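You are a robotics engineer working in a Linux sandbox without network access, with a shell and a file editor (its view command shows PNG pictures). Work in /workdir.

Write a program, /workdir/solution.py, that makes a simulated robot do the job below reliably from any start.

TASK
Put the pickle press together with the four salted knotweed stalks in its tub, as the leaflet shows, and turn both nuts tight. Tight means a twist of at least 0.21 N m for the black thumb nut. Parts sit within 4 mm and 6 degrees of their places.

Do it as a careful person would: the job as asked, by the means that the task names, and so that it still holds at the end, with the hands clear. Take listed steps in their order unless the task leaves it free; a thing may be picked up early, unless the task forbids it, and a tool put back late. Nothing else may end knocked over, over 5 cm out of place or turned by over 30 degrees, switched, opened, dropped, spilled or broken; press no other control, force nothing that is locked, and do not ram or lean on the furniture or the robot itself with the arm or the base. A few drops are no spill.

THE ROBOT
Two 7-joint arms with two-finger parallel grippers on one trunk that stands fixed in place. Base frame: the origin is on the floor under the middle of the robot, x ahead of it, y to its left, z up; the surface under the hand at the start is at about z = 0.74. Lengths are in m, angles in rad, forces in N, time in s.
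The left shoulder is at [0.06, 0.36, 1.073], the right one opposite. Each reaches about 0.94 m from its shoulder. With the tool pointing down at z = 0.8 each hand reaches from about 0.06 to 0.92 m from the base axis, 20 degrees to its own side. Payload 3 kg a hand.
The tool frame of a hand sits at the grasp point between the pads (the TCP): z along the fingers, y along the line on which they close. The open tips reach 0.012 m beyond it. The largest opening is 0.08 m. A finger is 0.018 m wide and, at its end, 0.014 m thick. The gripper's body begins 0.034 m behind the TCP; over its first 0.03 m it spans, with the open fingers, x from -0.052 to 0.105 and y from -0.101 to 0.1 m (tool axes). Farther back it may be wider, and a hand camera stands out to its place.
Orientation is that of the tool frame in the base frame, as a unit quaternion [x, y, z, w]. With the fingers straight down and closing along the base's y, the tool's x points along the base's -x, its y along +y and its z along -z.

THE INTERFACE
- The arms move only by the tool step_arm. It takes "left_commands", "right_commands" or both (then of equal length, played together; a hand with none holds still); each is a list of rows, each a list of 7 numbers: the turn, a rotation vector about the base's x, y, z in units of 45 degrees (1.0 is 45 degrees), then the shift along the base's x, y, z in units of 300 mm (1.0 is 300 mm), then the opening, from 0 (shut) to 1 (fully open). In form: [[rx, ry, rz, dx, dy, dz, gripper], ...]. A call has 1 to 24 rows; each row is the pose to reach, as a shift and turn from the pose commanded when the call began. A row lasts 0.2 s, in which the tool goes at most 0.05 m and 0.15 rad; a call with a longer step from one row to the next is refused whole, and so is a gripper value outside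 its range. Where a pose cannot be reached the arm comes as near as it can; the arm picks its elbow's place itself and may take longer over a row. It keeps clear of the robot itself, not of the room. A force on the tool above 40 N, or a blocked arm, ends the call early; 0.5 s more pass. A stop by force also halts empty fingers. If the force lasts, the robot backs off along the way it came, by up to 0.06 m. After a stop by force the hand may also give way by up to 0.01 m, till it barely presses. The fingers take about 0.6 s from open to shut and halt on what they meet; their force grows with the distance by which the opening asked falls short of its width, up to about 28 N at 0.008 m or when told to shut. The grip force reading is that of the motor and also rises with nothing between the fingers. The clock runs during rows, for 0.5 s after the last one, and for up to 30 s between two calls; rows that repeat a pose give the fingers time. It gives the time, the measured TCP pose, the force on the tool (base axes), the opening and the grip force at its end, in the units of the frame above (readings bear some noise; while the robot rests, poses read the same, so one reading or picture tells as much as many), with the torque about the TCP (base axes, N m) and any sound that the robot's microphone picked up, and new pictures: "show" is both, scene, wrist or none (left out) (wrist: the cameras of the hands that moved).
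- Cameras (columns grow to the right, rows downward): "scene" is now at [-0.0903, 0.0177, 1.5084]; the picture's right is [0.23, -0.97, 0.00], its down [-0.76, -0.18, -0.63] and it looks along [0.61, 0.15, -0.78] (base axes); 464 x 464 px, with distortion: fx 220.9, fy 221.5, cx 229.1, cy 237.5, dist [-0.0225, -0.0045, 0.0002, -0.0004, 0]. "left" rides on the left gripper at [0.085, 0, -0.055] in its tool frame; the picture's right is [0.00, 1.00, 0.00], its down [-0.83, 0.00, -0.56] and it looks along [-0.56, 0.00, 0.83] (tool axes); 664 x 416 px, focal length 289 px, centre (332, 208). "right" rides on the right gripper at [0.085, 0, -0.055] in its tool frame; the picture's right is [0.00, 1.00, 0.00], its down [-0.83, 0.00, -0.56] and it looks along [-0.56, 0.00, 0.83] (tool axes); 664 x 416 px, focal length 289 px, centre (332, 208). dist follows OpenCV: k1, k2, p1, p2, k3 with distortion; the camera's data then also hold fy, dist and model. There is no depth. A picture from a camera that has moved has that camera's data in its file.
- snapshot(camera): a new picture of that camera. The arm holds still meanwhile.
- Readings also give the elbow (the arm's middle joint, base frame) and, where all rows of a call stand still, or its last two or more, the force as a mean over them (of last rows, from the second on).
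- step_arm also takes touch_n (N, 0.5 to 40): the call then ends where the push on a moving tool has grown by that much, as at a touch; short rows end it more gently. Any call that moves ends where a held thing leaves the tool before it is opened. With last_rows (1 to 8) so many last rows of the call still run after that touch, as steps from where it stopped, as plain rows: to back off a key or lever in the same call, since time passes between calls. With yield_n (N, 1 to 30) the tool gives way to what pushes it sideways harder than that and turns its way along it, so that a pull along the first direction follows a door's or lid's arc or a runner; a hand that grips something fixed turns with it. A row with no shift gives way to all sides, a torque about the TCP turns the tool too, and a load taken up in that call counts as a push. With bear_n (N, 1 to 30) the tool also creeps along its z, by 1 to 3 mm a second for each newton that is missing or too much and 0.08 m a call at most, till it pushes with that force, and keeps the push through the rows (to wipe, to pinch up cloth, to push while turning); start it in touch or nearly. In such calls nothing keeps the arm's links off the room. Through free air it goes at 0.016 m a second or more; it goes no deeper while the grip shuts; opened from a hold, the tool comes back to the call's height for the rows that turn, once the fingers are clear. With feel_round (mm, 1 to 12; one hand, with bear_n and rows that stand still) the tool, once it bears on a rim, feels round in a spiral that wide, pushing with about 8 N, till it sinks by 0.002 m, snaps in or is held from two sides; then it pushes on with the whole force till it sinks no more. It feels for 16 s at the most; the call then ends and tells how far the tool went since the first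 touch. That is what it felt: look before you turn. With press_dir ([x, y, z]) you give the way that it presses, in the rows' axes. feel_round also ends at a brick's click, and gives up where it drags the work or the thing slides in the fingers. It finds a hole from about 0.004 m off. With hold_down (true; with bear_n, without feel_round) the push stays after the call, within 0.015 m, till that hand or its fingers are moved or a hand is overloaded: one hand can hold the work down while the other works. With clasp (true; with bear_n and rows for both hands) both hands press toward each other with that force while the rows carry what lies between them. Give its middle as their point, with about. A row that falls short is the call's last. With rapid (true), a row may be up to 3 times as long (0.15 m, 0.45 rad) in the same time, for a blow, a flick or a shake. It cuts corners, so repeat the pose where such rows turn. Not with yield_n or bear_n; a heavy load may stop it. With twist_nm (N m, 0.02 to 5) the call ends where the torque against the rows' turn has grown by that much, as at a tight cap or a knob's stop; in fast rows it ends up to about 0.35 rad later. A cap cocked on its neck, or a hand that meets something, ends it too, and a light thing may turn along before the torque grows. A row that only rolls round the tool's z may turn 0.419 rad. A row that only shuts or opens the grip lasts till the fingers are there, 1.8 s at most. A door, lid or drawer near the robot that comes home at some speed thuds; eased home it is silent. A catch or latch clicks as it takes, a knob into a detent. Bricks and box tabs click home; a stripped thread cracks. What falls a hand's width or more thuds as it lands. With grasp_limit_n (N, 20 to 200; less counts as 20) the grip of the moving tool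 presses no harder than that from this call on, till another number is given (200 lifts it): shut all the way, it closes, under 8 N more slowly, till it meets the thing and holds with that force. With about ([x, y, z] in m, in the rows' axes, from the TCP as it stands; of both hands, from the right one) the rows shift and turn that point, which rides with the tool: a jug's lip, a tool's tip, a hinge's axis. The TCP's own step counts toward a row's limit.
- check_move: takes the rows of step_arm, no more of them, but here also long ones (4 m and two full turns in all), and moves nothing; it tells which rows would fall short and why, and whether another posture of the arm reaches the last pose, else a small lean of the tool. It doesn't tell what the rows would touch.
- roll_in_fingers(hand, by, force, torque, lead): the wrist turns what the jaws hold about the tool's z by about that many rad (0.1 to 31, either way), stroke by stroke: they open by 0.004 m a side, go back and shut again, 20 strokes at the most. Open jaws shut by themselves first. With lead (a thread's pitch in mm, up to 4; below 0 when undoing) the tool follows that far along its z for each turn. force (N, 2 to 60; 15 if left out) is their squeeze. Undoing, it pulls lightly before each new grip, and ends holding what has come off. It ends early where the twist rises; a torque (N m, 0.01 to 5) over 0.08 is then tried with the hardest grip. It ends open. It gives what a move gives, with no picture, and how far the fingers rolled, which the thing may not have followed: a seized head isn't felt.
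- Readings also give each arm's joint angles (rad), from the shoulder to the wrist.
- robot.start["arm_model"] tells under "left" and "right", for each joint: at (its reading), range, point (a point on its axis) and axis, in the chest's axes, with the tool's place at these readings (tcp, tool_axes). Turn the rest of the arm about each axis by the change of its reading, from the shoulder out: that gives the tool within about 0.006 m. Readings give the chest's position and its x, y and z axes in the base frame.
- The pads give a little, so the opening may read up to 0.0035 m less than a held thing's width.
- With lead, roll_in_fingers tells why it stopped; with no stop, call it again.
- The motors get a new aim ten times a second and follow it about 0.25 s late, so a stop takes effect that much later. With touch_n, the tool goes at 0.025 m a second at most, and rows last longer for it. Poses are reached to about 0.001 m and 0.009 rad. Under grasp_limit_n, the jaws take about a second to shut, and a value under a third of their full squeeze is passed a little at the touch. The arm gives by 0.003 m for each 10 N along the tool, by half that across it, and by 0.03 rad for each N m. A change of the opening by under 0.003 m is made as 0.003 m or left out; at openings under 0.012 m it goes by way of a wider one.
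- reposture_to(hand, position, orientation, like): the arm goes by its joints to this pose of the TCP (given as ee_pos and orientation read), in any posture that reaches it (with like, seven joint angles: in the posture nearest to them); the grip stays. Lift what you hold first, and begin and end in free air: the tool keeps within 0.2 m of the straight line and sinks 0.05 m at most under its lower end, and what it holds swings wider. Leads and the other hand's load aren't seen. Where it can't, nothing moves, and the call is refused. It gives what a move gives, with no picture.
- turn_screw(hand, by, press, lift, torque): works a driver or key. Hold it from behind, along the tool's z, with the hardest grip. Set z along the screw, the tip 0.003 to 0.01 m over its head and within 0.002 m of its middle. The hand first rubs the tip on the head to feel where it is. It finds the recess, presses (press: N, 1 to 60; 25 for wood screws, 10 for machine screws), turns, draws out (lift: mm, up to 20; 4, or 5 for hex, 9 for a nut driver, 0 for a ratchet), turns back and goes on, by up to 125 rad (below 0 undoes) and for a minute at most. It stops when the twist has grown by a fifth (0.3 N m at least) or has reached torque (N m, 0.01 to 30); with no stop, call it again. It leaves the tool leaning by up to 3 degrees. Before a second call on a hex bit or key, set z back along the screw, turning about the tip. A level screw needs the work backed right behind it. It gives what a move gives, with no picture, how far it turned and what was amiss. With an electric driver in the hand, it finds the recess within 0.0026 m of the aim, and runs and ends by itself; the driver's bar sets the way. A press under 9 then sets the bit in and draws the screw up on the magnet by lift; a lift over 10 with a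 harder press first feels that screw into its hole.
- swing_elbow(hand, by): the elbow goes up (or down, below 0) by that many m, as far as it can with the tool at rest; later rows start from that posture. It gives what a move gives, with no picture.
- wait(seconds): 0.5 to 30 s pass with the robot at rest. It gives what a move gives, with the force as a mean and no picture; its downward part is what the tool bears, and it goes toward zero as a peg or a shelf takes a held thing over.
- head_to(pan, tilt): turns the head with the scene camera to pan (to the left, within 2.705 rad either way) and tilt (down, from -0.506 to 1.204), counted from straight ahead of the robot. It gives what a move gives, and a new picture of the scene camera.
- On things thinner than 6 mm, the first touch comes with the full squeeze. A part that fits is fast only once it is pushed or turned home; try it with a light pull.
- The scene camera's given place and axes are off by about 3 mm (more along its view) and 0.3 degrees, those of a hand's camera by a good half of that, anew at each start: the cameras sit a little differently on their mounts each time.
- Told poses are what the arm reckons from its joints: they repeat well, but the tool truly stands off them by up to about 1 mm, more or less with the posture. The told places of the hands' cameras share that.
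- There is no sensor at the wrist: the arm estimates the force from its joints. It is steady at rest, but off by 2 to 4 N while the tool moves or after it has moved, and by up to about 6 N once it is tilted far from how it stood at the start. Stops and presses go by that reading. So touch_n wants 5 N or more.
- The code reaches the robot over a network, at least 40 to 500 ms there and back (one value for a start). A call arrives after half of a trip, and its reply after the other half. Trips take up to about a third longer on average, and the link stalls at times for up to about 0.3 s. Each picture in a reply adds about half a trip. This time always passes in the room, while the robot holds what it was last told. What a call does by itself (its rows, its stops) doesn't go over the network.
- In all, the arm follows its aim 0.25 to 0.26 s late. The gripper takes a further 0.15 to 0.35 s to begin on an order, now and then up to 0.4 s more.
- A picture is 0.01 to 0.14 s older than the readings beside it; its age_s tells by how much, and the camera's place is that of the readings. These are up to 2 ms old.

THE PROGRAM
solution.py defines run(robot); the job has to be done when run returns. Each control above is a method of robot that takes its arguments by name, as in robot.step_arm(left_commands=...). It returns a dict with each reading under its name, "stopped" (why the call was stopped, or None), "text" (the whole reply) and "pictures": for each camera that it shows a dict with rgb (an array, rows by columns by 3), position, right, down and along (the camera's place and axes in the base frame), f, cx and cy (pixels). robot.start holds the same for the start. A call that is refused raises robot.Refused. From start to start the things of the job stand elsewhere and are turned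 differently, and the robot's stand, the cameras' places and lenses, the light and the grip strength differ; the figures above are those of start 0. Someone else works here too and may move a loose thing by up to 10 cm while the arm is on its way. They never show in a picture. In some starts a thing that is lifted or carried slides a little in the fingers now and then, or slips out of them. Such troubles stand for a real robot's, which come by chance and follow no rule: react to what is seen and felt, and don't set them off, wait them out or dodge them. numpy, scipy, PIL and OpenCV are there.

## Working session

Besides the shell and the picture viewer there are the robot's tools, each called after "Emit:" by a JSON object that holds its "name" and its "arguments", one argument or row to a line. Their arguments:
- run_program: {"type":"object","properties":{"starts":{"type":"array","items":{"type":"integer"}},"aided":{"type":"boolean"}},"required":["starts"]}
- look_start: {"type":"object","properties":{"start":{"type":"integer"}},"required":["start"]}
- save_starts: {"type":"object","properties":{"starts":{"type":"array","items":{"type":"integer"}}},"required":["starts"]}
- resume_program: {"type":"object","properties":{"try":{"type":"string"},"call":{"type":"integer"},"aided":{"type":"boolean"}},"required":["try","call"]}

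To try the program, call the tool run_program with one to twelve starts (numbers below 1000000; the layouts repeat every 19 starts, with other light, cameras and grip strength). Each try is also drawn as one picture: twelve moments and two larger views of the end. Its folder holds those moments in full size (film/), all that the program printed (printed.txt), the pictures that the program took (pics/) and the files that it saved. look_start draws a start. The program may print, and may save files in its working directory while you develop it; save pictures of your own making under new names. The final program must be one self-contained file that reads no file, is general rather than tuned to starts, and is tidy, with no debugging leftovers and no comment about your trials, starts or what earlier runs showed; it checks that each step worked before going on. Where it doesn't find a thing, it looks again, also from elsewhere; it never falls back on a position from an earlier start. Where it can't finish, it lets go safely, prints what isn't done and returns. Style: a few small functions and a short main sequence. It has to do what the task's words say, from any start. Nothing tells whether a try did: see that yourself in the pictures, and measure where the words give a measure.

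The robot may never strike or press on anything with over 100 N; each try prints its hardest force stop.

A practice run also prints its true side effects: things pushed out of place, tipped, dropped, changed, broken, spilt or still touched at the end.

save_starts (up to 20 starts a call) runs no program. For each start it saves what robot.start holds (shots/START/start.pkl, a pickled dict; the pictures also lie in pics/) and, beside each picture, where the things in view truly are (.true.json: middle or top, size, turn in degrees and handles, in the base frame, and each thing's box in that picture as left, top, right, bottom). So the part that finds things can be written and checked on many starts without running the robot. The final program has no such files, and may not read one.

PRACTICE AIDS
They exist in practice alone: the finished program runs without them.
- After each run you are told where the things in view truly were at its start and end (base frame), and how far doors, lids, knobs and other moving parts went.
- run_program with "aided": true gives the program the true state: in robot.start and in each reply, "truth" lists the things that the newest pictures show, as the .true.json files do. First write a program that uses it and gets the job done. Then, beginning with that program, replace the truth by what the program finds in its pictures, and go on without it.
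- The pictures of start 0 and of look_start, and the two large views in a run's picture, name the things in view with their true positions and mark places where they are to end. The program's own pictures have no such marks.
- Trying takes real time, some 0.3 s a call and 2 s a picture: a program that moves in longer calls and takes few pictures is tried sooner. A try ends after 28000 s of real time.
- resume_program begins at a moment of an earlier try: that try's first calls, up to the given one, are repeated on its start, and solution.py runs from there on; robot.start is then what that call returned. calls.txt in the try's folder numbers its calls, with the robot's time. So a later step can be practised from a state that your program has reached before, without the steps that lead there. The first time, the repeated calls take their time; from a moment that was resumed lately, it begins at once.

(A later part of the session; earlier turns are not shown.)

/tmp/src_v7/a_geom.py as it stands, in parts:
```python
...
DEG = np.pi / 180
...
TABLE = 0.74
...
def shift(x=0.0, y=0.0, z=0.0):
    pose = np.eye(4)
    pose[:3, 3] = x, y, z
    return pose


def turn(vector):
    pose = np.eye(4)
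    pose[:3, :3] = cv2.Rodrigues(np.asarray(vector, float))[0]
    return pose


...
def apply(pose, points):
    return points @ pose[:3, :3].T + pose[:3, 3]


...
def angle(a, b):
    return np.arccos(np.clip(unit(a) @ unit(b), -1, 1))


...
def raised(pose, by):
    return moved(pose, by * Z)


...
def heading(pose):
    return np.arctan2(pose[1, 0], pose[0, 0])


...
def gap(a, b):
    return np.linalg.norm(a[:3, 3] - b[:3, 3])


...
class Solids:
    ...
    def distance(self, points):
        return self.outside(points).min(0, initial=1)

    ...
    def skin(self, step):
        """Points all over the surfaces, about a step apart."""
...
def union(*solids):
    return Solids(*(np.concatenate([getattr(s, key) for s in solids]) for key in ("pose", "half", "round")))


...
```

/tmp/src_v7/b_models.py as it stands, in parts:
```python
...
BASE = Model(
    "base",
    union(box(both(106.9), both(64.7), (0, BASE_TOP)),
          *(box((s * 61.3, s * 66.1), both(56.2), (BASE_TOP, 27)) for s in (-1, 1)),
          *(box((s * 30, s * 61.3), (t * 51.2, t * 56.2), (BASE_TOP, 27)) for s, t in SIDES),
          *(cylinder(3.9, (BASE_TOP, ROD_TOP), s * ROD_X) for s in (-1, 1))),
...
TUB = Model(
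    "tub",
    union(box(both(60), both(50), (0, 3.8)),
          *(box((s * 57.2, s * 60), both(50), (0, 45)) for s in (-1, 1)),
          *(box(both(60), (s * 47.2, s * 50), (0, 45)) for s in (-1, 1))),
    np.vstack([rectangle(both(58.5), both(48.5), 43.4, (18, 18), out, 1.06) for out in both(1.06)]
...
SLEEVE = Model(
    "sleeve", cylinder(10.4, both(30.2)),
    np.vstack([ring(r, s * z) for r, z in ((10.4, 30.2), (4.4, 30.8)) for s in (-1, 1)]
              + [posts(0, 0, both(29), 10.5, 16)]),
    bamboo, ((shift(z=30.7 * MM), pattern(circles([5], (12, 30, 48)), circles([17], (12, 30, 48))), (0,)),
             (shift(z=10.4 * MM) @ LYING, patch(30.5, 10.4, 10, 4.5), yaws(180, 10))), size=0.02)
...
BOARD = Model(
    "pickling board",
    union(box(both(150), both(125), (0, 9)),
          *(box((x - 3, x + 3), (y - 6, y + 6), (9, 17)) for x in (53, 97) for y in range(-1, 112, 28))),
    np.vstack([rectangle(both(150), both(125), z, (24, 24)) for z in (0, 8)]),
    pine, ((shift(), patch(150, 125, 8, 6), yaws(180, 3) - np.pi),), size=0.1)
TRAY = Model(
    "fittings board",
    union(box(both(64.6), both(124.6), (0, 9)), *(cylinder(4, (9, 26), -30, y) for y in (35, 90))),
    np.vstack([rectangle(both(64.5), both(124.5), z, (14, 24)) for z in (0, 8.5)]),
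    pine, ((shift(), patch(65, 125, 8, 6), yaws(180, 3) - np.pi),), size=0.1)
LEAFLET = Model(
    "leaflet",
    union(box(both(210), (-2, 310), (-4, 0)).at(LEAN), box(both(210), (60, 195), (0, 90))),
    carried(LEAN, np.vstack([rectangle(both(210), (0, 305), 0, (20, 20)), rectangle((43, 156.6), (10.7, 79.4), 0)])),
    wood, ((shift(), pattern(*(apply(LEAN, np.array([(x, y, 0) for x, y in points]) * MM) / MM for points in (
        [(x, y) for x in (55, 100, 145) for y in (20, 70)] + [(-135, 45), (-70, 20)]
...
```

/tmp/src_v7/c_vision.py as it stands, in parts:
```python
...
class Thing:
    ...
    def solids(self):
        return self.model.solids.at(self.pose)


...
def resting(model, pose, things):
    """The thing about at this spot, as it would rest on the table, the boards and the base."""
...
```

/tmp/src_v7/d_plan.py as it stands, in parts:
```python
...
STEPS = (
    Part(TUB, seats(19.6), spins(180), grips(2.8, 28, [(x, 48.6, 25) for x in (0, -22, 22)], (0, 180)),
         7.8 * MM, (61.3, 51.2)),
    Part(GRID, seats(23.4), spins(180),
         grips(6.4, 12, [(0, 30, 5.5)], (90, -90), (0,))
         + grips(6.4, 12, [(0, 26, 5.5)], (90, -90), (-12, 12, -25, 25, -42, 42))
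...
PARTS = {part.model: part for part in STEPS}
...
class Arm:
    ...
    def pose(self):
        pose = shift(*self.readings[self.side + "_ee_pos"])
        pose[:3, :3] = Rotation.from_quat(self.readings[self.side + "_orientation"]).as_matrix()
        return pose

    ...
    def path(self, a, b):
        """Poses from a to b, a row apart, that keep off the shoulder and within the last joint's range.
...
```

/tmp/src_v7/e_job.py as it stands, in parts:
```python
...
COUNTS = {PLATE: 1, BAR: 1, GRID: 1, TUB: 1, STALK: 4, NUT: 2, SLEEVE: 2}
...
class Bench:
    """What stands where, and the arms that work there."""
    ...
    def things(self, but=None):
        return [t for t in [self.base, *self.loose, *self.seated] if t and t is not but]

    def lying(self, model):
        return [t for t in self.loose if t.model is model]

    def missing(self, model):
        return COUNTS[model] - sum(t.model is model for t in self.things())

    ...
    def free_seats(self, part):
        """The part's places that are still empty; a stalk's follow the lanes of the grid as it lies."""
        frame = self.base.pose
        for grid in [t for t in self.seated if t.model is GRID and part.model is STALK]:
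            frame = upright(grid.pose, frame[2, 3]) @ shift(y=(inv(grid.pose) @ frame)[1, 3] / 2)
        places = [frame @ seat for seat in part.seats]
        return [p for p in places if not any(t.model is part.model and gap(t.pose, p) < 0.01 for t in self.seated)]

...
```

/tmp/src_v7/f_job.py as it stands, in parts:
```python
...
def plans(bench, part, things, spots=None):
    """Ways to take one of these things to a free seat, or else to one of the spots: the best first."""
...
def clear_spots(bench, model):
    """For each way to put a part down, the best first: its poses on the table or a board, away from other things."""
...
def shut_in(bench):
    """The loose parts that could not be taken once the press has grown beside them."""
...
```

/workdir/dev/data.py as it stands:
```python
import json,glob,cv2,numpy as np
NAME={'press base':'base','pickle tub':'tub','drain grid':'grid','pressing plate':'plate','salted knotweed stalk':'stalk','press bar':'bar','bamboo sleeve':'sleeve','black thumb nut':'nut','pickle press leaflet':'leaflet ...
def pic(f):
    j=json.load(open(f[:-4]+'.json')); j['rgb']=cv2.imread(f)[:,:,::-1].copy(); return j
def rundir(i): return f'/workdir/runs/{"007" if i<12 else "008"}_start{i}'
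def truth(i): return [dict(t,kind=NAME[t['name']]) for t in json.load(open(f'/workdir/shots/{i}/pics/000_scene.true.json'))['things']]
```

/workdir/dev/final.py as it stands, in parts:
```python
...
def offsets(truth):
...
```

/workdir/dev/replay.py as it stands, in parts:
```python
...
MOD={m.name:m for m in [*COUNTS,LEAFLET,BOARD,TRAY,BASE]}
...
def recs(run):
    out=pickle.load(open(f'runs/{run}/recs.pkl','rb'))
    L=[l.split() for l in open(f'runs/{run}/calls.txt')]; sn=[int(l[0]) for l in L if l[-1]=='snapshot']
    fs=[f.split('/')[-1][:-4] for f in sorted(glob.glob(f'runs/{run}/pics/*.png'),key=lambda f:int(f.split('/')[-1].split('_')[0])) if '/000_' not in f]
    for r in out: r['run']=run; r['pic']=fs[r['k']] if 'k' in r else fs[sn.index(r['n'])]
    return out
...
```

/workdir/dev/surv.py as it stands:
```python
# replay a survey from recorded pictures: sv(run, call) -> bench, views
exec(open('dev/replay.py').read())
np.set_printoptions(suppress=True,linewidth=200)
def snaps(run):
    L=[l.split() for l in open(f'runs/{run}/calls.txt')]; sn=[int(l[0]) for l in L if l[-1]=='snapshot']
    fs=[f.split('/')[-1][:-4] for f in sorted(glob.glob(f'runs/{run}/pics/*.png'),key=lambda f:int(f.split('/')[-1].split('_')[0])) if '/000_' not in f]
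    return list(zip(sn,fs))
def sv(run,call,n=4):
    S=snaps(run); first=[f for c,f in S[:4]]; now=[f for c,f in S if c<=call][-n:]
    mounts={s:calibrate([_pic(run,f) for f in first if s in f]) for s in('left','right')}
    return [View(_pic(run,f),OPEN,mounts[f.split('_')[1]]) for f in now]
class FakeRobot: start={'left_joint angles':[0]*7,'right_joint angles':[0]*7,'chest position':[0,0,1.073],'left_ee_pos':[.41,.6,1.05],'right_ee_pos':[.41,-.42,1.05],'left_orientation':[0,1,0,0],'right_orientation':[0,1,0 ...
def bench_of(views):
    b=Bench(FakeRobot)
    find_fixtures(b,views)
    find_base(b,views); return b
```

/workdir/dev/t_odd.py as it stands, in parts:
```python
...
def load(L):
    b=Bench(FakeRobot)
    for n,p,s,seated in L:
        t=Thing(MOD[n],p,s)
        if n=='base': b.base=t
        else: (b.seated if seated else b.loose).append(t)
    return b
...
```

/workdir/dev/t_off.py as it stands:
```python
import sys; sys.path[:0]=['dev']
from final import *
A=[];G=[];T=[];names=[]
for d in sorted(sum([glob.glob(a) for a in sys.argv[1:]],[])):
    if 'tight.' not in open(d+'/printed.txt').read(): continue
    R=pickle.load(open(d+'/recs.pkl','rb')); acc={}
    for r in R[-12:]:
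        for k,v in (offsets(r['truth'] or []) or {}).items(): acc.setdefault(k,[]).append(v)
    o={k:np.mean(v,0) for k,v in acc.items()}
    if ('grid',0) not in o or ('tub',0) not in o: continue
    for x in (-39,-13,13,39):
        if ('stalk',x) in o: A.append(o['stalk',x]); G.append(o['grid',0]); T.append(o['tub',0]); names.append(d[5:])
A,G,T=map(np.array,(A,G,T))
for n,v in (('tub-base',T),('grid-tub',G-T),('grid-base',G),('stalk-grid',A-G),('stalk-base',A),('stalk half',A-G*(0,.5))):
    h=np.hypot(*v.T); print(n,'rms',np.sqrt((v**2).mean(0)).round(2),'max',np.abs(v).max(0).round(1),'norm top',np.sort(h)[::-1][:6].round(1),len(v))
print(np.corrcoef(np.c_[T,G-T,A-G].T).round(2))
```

View /tmp/m39.png

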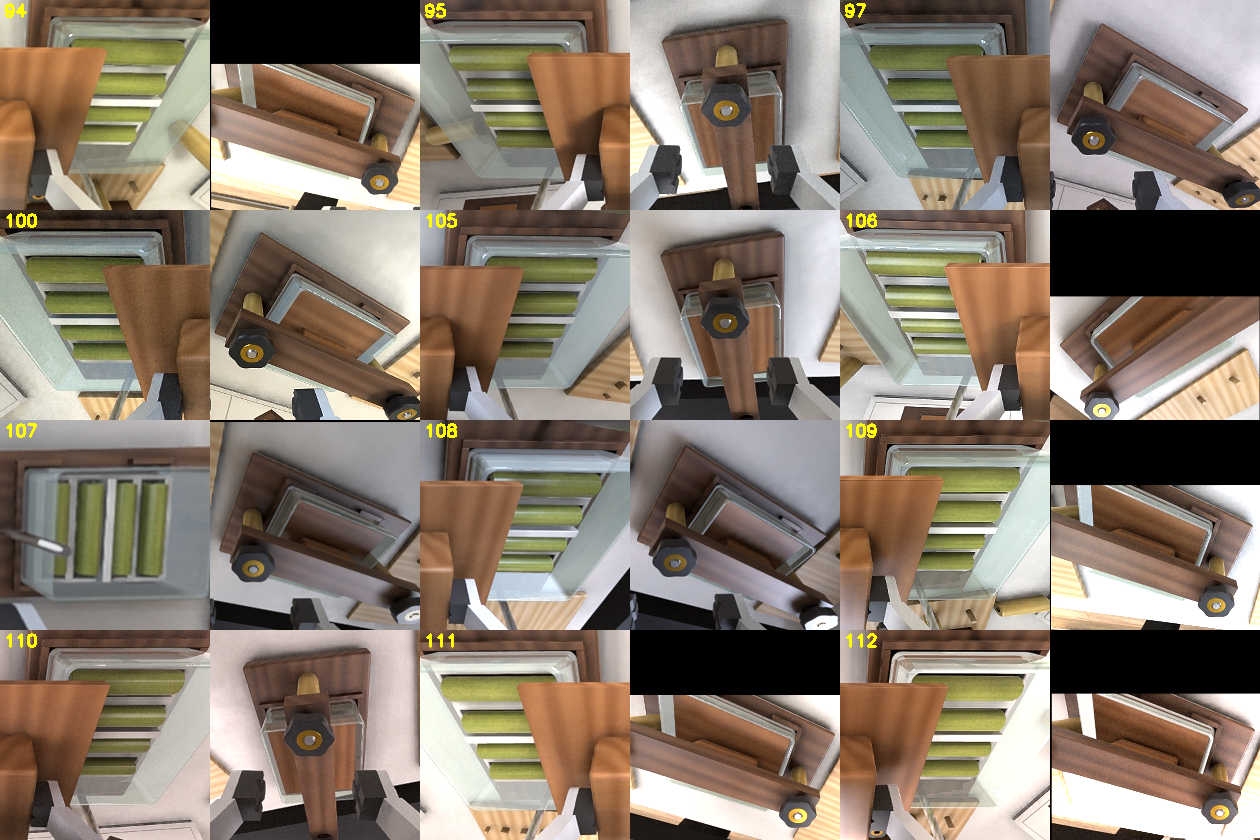

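```bash
cd /workdir && python3 dev/t_off.py 'runs/034_*' 'runs/036_*' | head -6; cat > dev/t_stage.py <<'EOF'
import sys; sys.path[:0]=['dev']
from final import *
S={}
for d in sorted(sum([glob.glob(a) for a in sys.argv[1:]],[])):
    if 'tight.' not in open(d+'/printed.txt').read(): continue
    R=pickle.load(open(d+'/recs.pkl','rb')); acc={}
    for r in R:
        T=r['truth'] or []; o=offsets(T) or {}
        if ('tub',0) not in o: continue
        z=lambda n,lo,hi:any(NAME.get(t['name'])==n and lo<t['centre'][2]<hi for t in T)
        st='5tight' if z('nut',.84,.8475) else '4bar' if ('bar',0) in o and z('bar',.825,.833) else '3plate' if ('plate',0) in o and z('plate',.8,.806) else '2stalk' if any(k[0]=='stalk' for k in o) and z('stalk',.774,.778) else '1grid' if ('grid',0) in o and z('grid',.77,.776) else '0tub' if z('tub',.78,.784) else None
        if st: acc.setdefault(st,[]).append(np.r_[o['tub',0],o.get(('grid',0),(np.nan,np.nan))])
    for k,v in acc.items():
        v=np.array(v); S.setdefault(k,{})[d[-7:]]=np.array([np.mean(c[~np.isnan(c)]) if (~np.isnan(c)).any() else np.nan for c in v.T])
for k in sorted(S):
    v=np.array(list(S[k].values())); print(k,len(v),'rms tub',np.sqrt(np.nanmean(v[:,:2]**2,0)).round(2),'grid-tub',np.sqrt(np.nanmean((v[:,2:]-v[:,:2])**2,0)).round(2),'grid',np.sqrt(np.nanmean(v[:,2:]**2,0)).round(2))
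for d in S['5tight']: print(d,' | '.join(' '.join('%4.1f'%x for x in S[k].get(d,np.full(4,np.nan))) for k in sorted(S)[1:]))
EOF
python3 dev/t_stage.py 'runs/034_*' 'runs/036_*' 2>/dev/null
```

```text
tub-base rms [0.82 0.57] max [1.4 1.2] norm top [1.8 1.8 1.8 1.8 1.4 1.4] 84
grid-tub rms [0.81 0.9 ] max [1.7 2. ] norm top [2.  2.  2.  2.  1.9 1.9] 84
grid-base rms [1.16 0.93] max [2.3 1.8] norm top [2.5 2.5 2.5 2.5 2.4 2.4] 84
stalk-grid rms [0.7  0.82] max [1.4 2.4] norm top [2.7 2.  2.  1.9 1.9 1.8] 84
stalk-base rms [1.26 0.94] max [3.  2.4] norm top [3.  3.  2.8 2.7 2.7 2.7] 84
stalk half rms [1.26 0.75] max [3.  2.1] norm top [3.1 3.1 2.7 2.6 2.5 2.3] 84
0tub 21 rms tub [0.83 0.91] grid-tub [0.81 1.08] grid [0.65 0.91]
1grid 21 rms tub [0.53 0.66] grid-tub [0.7  0.84] grid [0.77 1.01]
2stalk 21 rms tub [0.53 0.66] grid-tub [0.66 0.85] grid [0.74 1.02]
3plate 21 rms tub [0.82 0.65] grid-tub [0.8  0.98] grid [0.97 0.86]
4bar 21 rms tub [0.79 0.59] grid-tub [0.67 0.98] grid [0.97 0.91]
5tight 21 rms tub [0.82 0.55] grid-tub [0.79 0.89] grid [1.12 0.89]
start51 -1.0 -0.1  0.0  0.0 | -1.0 -0.1  0.0  0.0 |  1.0  0.1  1.0  0.1 |  1.0  0.1  1.0  0.1 |  0.5  0.9  1.5  1.0
start56 -0.0  1.0 -0.0  1.0 | -0.0  1.0 -0.0  1.0 |  0.0  0.0  0.0  0.0 |  0.6  0.0  0.0 -0.4 |  0.6  0.0  0.0  0.0
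start57  0.0  0.0  1.1 -0.9 |  0.0  0.0  1.1 -0.9 |  0.0  0.0  1.1 -0.9 | -0.0  0.6  1.0 -0.3 | -0.4  0.4  1.1 -0.9
start62  0.0  0.0  1.0 -0.0 |  0.0  0.0  1.0 -0.0 |  0.0  0.3  2.0 -0.7 |  0.2  0.4  2.0 -0.4 |  0.6 -0.0  2.2 -0.4
start63  0.0  0.0  1.2 -0.7 |  0.0  0.0  0.7 -0.9 | -1.2  0.7 -1.0 -0.2 | -1.2  0.7 -0.9 -0.6 | -1.3  1.1 -0.6 -0.2
start64 -1.0  0.1 -0.9  1.1 | -1.0  0.1 -0.9  1.1 |  1.1  0.9  2.1  1.9 |  1.1  0.9  1.7  1.9 |  0.8  0.6  1.0  1.6
start65 -1.0 -1.0  0.0  0.0 | -1.0 -1.0  0.0  0.0 | -1.0 -0.6  0.0  1.0 | -1.2  0.0 -0.2  1.4 | -1.0  0.0  0.0  1.0
start66  0.0  1.0  0.0  2.0 |  0.0  1.0  0.0  2.0 | -0.0 -1.0  0.0  1.0 | -0.2 -1.0 -0.2  1.2 | -1.0 -0.4 -1.0  1.6
start68  0.1 -1.0 -0.1  1.0 |  0.1 -1.0 -0.1  1.0 |  1.0 -0.6  0.6  0.4 |  1.0 -0.3  1.0  0.6 |  1.0 -0.6  1.0  0.4
start69 -1.0  1.0 -2.0  2.0 | -1.0  1.0 -2.0  2.0 | -1.0 -1.0 -2.0  1.0 | -1.0 -0.8 -2.0  1.0 | -1.2 -0.0 -2.2  1.0
start70  0.0  0.0  1.1 -0.9 |  0.0  0.0  1.1 -0.9 |  1.1 -0.9  1.2 -1.9 |  0.8 -0.5  1.2 -1.9 |  0.7 -0.9  1.4 -1.8
start71 -1.0 -0.1 -1.0 -0.1 | -1.0 -0.1 -1.0 -0.1 | -1.0 -0.4 -1.0 -0.4 | -0.9 -0.5 -1.3 -0.6 | -0.6 -0.1 -1.0 -0.2
start77  0.3 -0.9  0.9  0.3 |  0.3 -0.9  0.9  0.3 |  0.3 -0.9  0.9  0.3 |  0.8 -0.5  0.9  0.5 |  0.6 -0.4  0.5  0.9
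start80  0.0  0.0  0.0  0.0 |  0.0  0.0  0.0  0.0 |  0.8  0.6  0.0  0.0 |  0.2  0.4 -0.1  0.2 | -0.6  0.8 -1.4  0.1
start87  0.0  0.0 -0.0  1.0 |  0.0  0.0 -0.0  1.0 |  0.0  0.0 -0.0  1.0 |  0.0  0.0 -0.0  1.0 | -0.4 -0.6 -1.0  0.6
start88  0.0  1.0  0.0  1.0 |  0.0  1.0  0.0  1.0 |  1.0 -1.0 -0.0 -1.0 |  0.4 -1.0 -0.0 -1.0 |  0.6 -1.0  0.0 -1.2
start89  0.0  0.0  0.0  0.0 |  0.0  0.0  0.0  0.0 |  1.0  0.1  0.0  0.0 |  1.0  0.1 -0.1  0.6 |  1.4 -0.2  1.0  0.1
start90 -0.9 -1.1  0.1 -1.0 | -0.9 -1.1  0.1 -1.0 | -1.0 -0.1  0.0  0.0 | -1.0  0.2 -0.6 -0.1 | -1.0 -0.2 -1.0 -0.2
start91  0.0  0.0  0.0  0.0 |  0.0  0.0  0.0  0.0 |  1.0  0.2  0.0  0.0 |  0.6  0.1 -0.1  0.4 |  0.4  0.1 -0.7  0.3
start92  0.0  0.0  0.1  1.0 |  0.0  0.0  0.1  1.0 |  0.9 -1.1  0.9 -1.1 |  0.9 -1.1  0.9 -1.1 |  0.5 -0.7  1.1 -0.7
start93 -0.0 -1.0  1.0 -2.0 | -0.0 -1.0  1.0 -2.0 |  0.0  0.2 -0.3 -0.6 |  0.0  0.6 -0.2  0.0 |  0.6  0.0  0.0 -1.0
```

```bash
cd /workdir && cat dev/data.py | head -30; ls shots/3 shots/3/pics; cat > dev/t_layout.py <<'EOF'
# plan the whole job on shuffled layouts (no robot)
exec(open('dev/surv.py').read())
import sys,json,time
def truth(k):
    T={}
    for f in glob.glob(f'shots/{k}/pics/*scene*.true.json'):
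        j=json.load(open(f)); j=j if isinstance(j,list) else next(v for v in j.values() if isinstance(v,list))
        return j
def layout(seed):
    rng=np.random.default_rng(seed); T=truth(seed%19); g=lambda n:[t for t in T if t['name']==n]
    b=Bench(FakeRobot); c=np.array(g('pickling board')[0]['centre'][:2])
    d=np.array([rng.choice([.385,.385,.385,.435,.435,.485,.535]),rng.choice([.185,.235,.285,.285])])+rng.normal(size=2)*.01-c
    P=lambda t,dy=0,j=0:shift(*(np.array(t['centre'][:2])+d+j),0)@turn((t['yaw']+dy)*DEG*Z)
    for m,n in((BOARD,'pickling board'),(TRAY,'fittings board')): b.loose.append(Thing(m,raised(P(g(n)[0],90),TABLE)))
    L=g('pickle press leaflet')[0]; b.loose.append(Thing(LEAFLET,raised(P(L)@shift(y=-.096),TABLE)))
    for _ in range(300):
        t=g('press base')[0]; base=Thing(BASE,raised(P(t,rng.choice([0,90,rng.uniform(0,180)])+rng.normal()*6,rng.normal(size=2)*.012),TABLE))
        if base.pose[0,3]>.355 and union(*(x.solids for x in b.loose)).distance(apply(base.pose,BASE.solids.skin(.01))).min()>.003: break
    b.base=base
    for t in T:
        m=MOD.get(NAME.get(t['name']))
        if m not in COUNTS: continue
        st=m.stances[1 if m is SLEEVE and (t['centre'][2]<.762 or rng.random()<.1) else 0][0]
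        for k in range(400):
            p=P(t,rng.uniform(0,360),rng.normal(size=2)*(.025+k*.0001))@st
            if not .235<p[0,3]<.79: continue
            th=resting(m,raised(p,TABLE),b.things()); sk=apply(th.pose,m.solids.skin(.004))
            if angle(th.pose[:3,:3]@st[2,:3],Z)>8*DEG: continue
            if union(*(x.solids for x in b.things() if x.model not in(BOARD,TRAY))).distance(sk).min()>.012 and union(*(x.solids for x in b.loose[:2])).distance(sk+.0015*Z).min()>0 and not any(x.model is TUB and gap(x.pose,th.pose)<.07 for x in b.loose): break
        b.loose.append(th)
    return b
def aside(b,t):
    for spots in clear_spots(b,t.model):
        if p:=next(plans(b,PARTS[t.model],[t],spots),None): t.pose=p.goal; return True
    return False
def job(b):
    log=[]
    for t in shut_in(b): log.append(f'pre:{t.model.name}:{aside(b,t)}')
    worst=0
    for part in STEPS:
        while b.free_seats(part):
            for _ in range(5):
                wanted=b.lying(part.model)
                if p:=next(plans(b,part,wanted),None):
                    b.loose.remove(p.thing); b.seated.append(Thing(part.model,p.goal)); worst=max(worst,p.cost); break
                near=[t for t in b.loose if not t.model.large and any(0<gap(t.pose,w.pose)<.12 for w in wanted)]
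                t=next((t for t in wanted+near if aside(b,t)),None)
                if not t: return 'FAIL',part.model.name,[w.pose[:3,3].round(3).tolist()+[round(heading(w.pose)/DEG)] for w in wanted],'base',b.base.pose[:2,3].round(3),round(heading(b.base.pose)/DEG),log
                log.append(t.model.name)
            else: return 'LOOP',part.model.name,[w.pose[:3,3].round(3).tolist() for w in wanted],'base',b.base.pose[:2,3].round(3),round(heading(b.base.pose)/DEG),log
    return 'ok',round(worst,1),log
if __name__=='__main__':
  for seed in range(int(sys.argv[1]),int(sys.argv[2])):
    t0=time.time(); b=layout(seed); print(seed,[m.name for m in COUNTS if b.missing(m)] or '',*job(b),f'{time.time()-t0:.0f}s',flush=True)
EOF
timeout 300 python3 dev/t_layout.py 0 3
```

```text
import json,glob,cv2,numpy as np
NAME={'press base':'base','pickle tub':'tub','drain grid':'grid','pressing plate':'plate','salted knotweed stalk':'stalk','press bar':'bar','bamboo sleeve':'sleeve','black thumb nut':'nut','pickle press leaflet':'leaflet','pickling board':'board','fittings board':'tray'}
def pic(f):
    j=json.load(open(f[:-4]+'.json')); j['rgb']=cv2.imread(f)[:,:,::-1].copy(); return j
def rundir(i): return f'/workdir/runs/{"007" if i<12 else "008"}_start{i}'
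def truth(i): return [dict(t,kind=NAME[t['name']]) for t in json.load(open(f'/workdir/shots/{i}/pics/000_scene.true.json'))['things']]
shots/3:
pics
start.pkl

shots/3/pics:
000_left.json
000_left.png
000_left.true.json
000_right.json
000_right.png
000_right.true.json
000_scene.json
000_scene.png
000_scene.true.json
0  ok 4.6 ['sleeve'] 18s
1  ok 5.7 [] 8s
2  FAIL stalk [[0.646, -0.065, 0.748, 84]] base [ 0.501 -0.057] 13 ['pre:stalk:False'] 16s
```

```bash
cd /workdir && cmp solution.py /tmp/final_v7.py && echo same && wc -l solution.py && python3 -c "import ast;ast.parse(open('solution.py').read());print('parses')" && grep -n -i -E "open\(|truth|pickle\.|imread|start ?[0-9]|TODO|debug" solution.py | head -20; cat dev/t_layout.py
```

```text
same
1713 solution.py
parses
# plan the whole job on shuffled layouts (no robot)
exec(open('dev/surv.py').read())
import sys,json,time
def truth(k):
    T={}
    for f in glob.glob(f'shots/{k}/pics/*scene*.true.json'):
        j=json.load(open(f)); j=j if isinstance(j,list) else next(v for v in j.values() if isinstance(v,list))
        return j
def layout(seed):
    rng=np.random.default_rng(seed); T=truth(seed%19); g=lambda n:[t for t in T if t['name']==n]
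    b=Bench(FakeRobot); c=np.array(g('pickling board')[0]['centre'][:2])
    d=np.array([rng.choice([.385,.385,.385,.435,.435,.485,.535]),rng.choice([.185,.235,.285,.285])])+rng.normal(size=2)*.01-c
    P=lambda t,dy=0,j=0:shift(*(np.array(t['centre'][:2])+d+j),0)@turn((t['yaw']+dy)*DEG*Z)
    for m,n in((BOARD,'pickling board'),(TRAY,'fittings board')): b.loose.append(Thing(m,raised(P(g(n)[0],90),TABLE)))
    L=g('pickle press leaflet')[0]; b.loose.append(Thing(LEAFLET,raised(P(L)@shift(y=-.096),TABLE)))
    for _ in range(300):
        t=g('press base')[0]; base=Thing(BASE,raised(P(t,rng.choice([0,90,rng.uniform(0,180)])+rng.normal()*6,rng.normal(size=2)*.012),TABLE))
        if base.pose[0,3]>.355 and union(*(x.solids for x in b.loose)).distance(apply(base.pose,BASE.solids.skin(.01))).min()>.003: break
    b.base=base
    for t in T:
        m=MOD.get(NAME.get(t['name']))
        if m not in COUNTS: continue
        st=m.stances[1 if m is SLEEVE and (t['centre'][2]<.762 or rng.random()<.1) else 0][0]
        for k in range(400):
            p=P(t,rng.uniform(0,360),rng.normal(size=2)*(.025+k*.0001))@st
            if not .235<p[0,3]<.79: continue
            th=resting(m,raised(p,TABLE),b.things()); sk=apply(th.pose,m.solids.skin(.004))
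            if angle(th.pose[:3,:3]@st[2,:3],Z)>8*DEG: continue
            if union(*(x.solids for x in b.things() if x.model not in(BOARD,TRAY))).distance(sk).min()>.012 and union(*(x.solids for x in b.loose[:2])).distance(sk+.0015*Z).min()>0 and not any(x.model is TUB and gap(x.pose,th.pose)<.07 for x in b.loose): break
        b.loose.append(th)
    return b
def aside(b,t):
    for spots in clear_spots(b,t.model):
        if p:=next(plans(b,PARTS[t.model],[t],spots),None): t.pose=p.goal; return True
    return False
def job(b):
    log=[]
    for t in shut_in(b): log.append(f'pre:{t.model.name}:{aside(b,t)}')
    worst=0
    for part in STEPS:
        while b.free_seats(part):
            for _ in range(5):
                wanted=b.lying(part.model)
                if p:=next(plans(b,part,wanted),None):
                    b.loose.remove(p.thing); b.seated.append(Thing(part.model,p.goal)); worst=max(worst,p.cost); break
                near=[t for t in b.loose if not t.model.large and any(0<gap(t.pose,w.pose)<.12 for w in wanted)]
                t=next((t for t in wanted+near if aside(b,t)),None)
                if not t: return 'FAIL',part.model.name,[w.pose[:3,3].round(3).tolist()+[round(heading(w.pose)/DEG)] for w in wanted],'base',b.base.pose[:2,3].round(3),round(heading(b.base.pose)/DEG),log
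                log.append(t.model.name)
            else: return 'LOOP',part.model.name,[w.pose[:3,3].round(3).tolist() for w in wanted],'base',b.base.pose[:2,3].round(3),round(heading(b.base.pose)/DEG),log
    return 'ok',round(worst,1),log
if __name__=='__main__':
  for seed in range(int(sys.argv[1]),int(sys.argv[2])):
    t0=time.time(); b=layout(seed); print(seed,[m.name for m in COUNTS if b.missing(m)] or '',*job(b),f'{time.time()-t0:.0f}s',flush=True)
```

```bash
cd /workdir && for d in $(ls -d */039* 039* 2>/dev/null); do echo "== $d"; head -c 600 $d/printed.txt; done
```

```text
== runs/039_start100
Taking stock again: the nut slipped out of the fingers.
The press is put together and both nuts are tight.
== runs/039_start105
The press is put together and both nuts are tight.
== runs/039_start106
Taking stock again: the stalk does not seem to sit in its place.
The press is put together and both nuts are tight.
== runs/039_start107
Taking stock again: the plate is not where it was.
The press is put together and both nuts are tight.
== runs/039_start108
The press is put together and both nuts are tight.
== runs/039_start109
The press is put together and both nuts are tight.
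== runs/039_start110
Taking stock again: the tub is not where it was.
The press is put together and both nuts are tight.
== runs/039_start111
The press is put together and both nuts are tight.
== runs/039_start112
The press is put together and both nuts are tight.
== runs/039_start94
The press is put together and both nuts are tight.
== runs/039_start95
Taking stock again: the stalk does not seem to sit in its place.
The press is put together and both nuts are tight.
== runs/039_start97
Taking stock again: the grid is not where it was.
Taking stock again: the grid slipped out of the fingers.
The press is put together and both nuts are tight.
```

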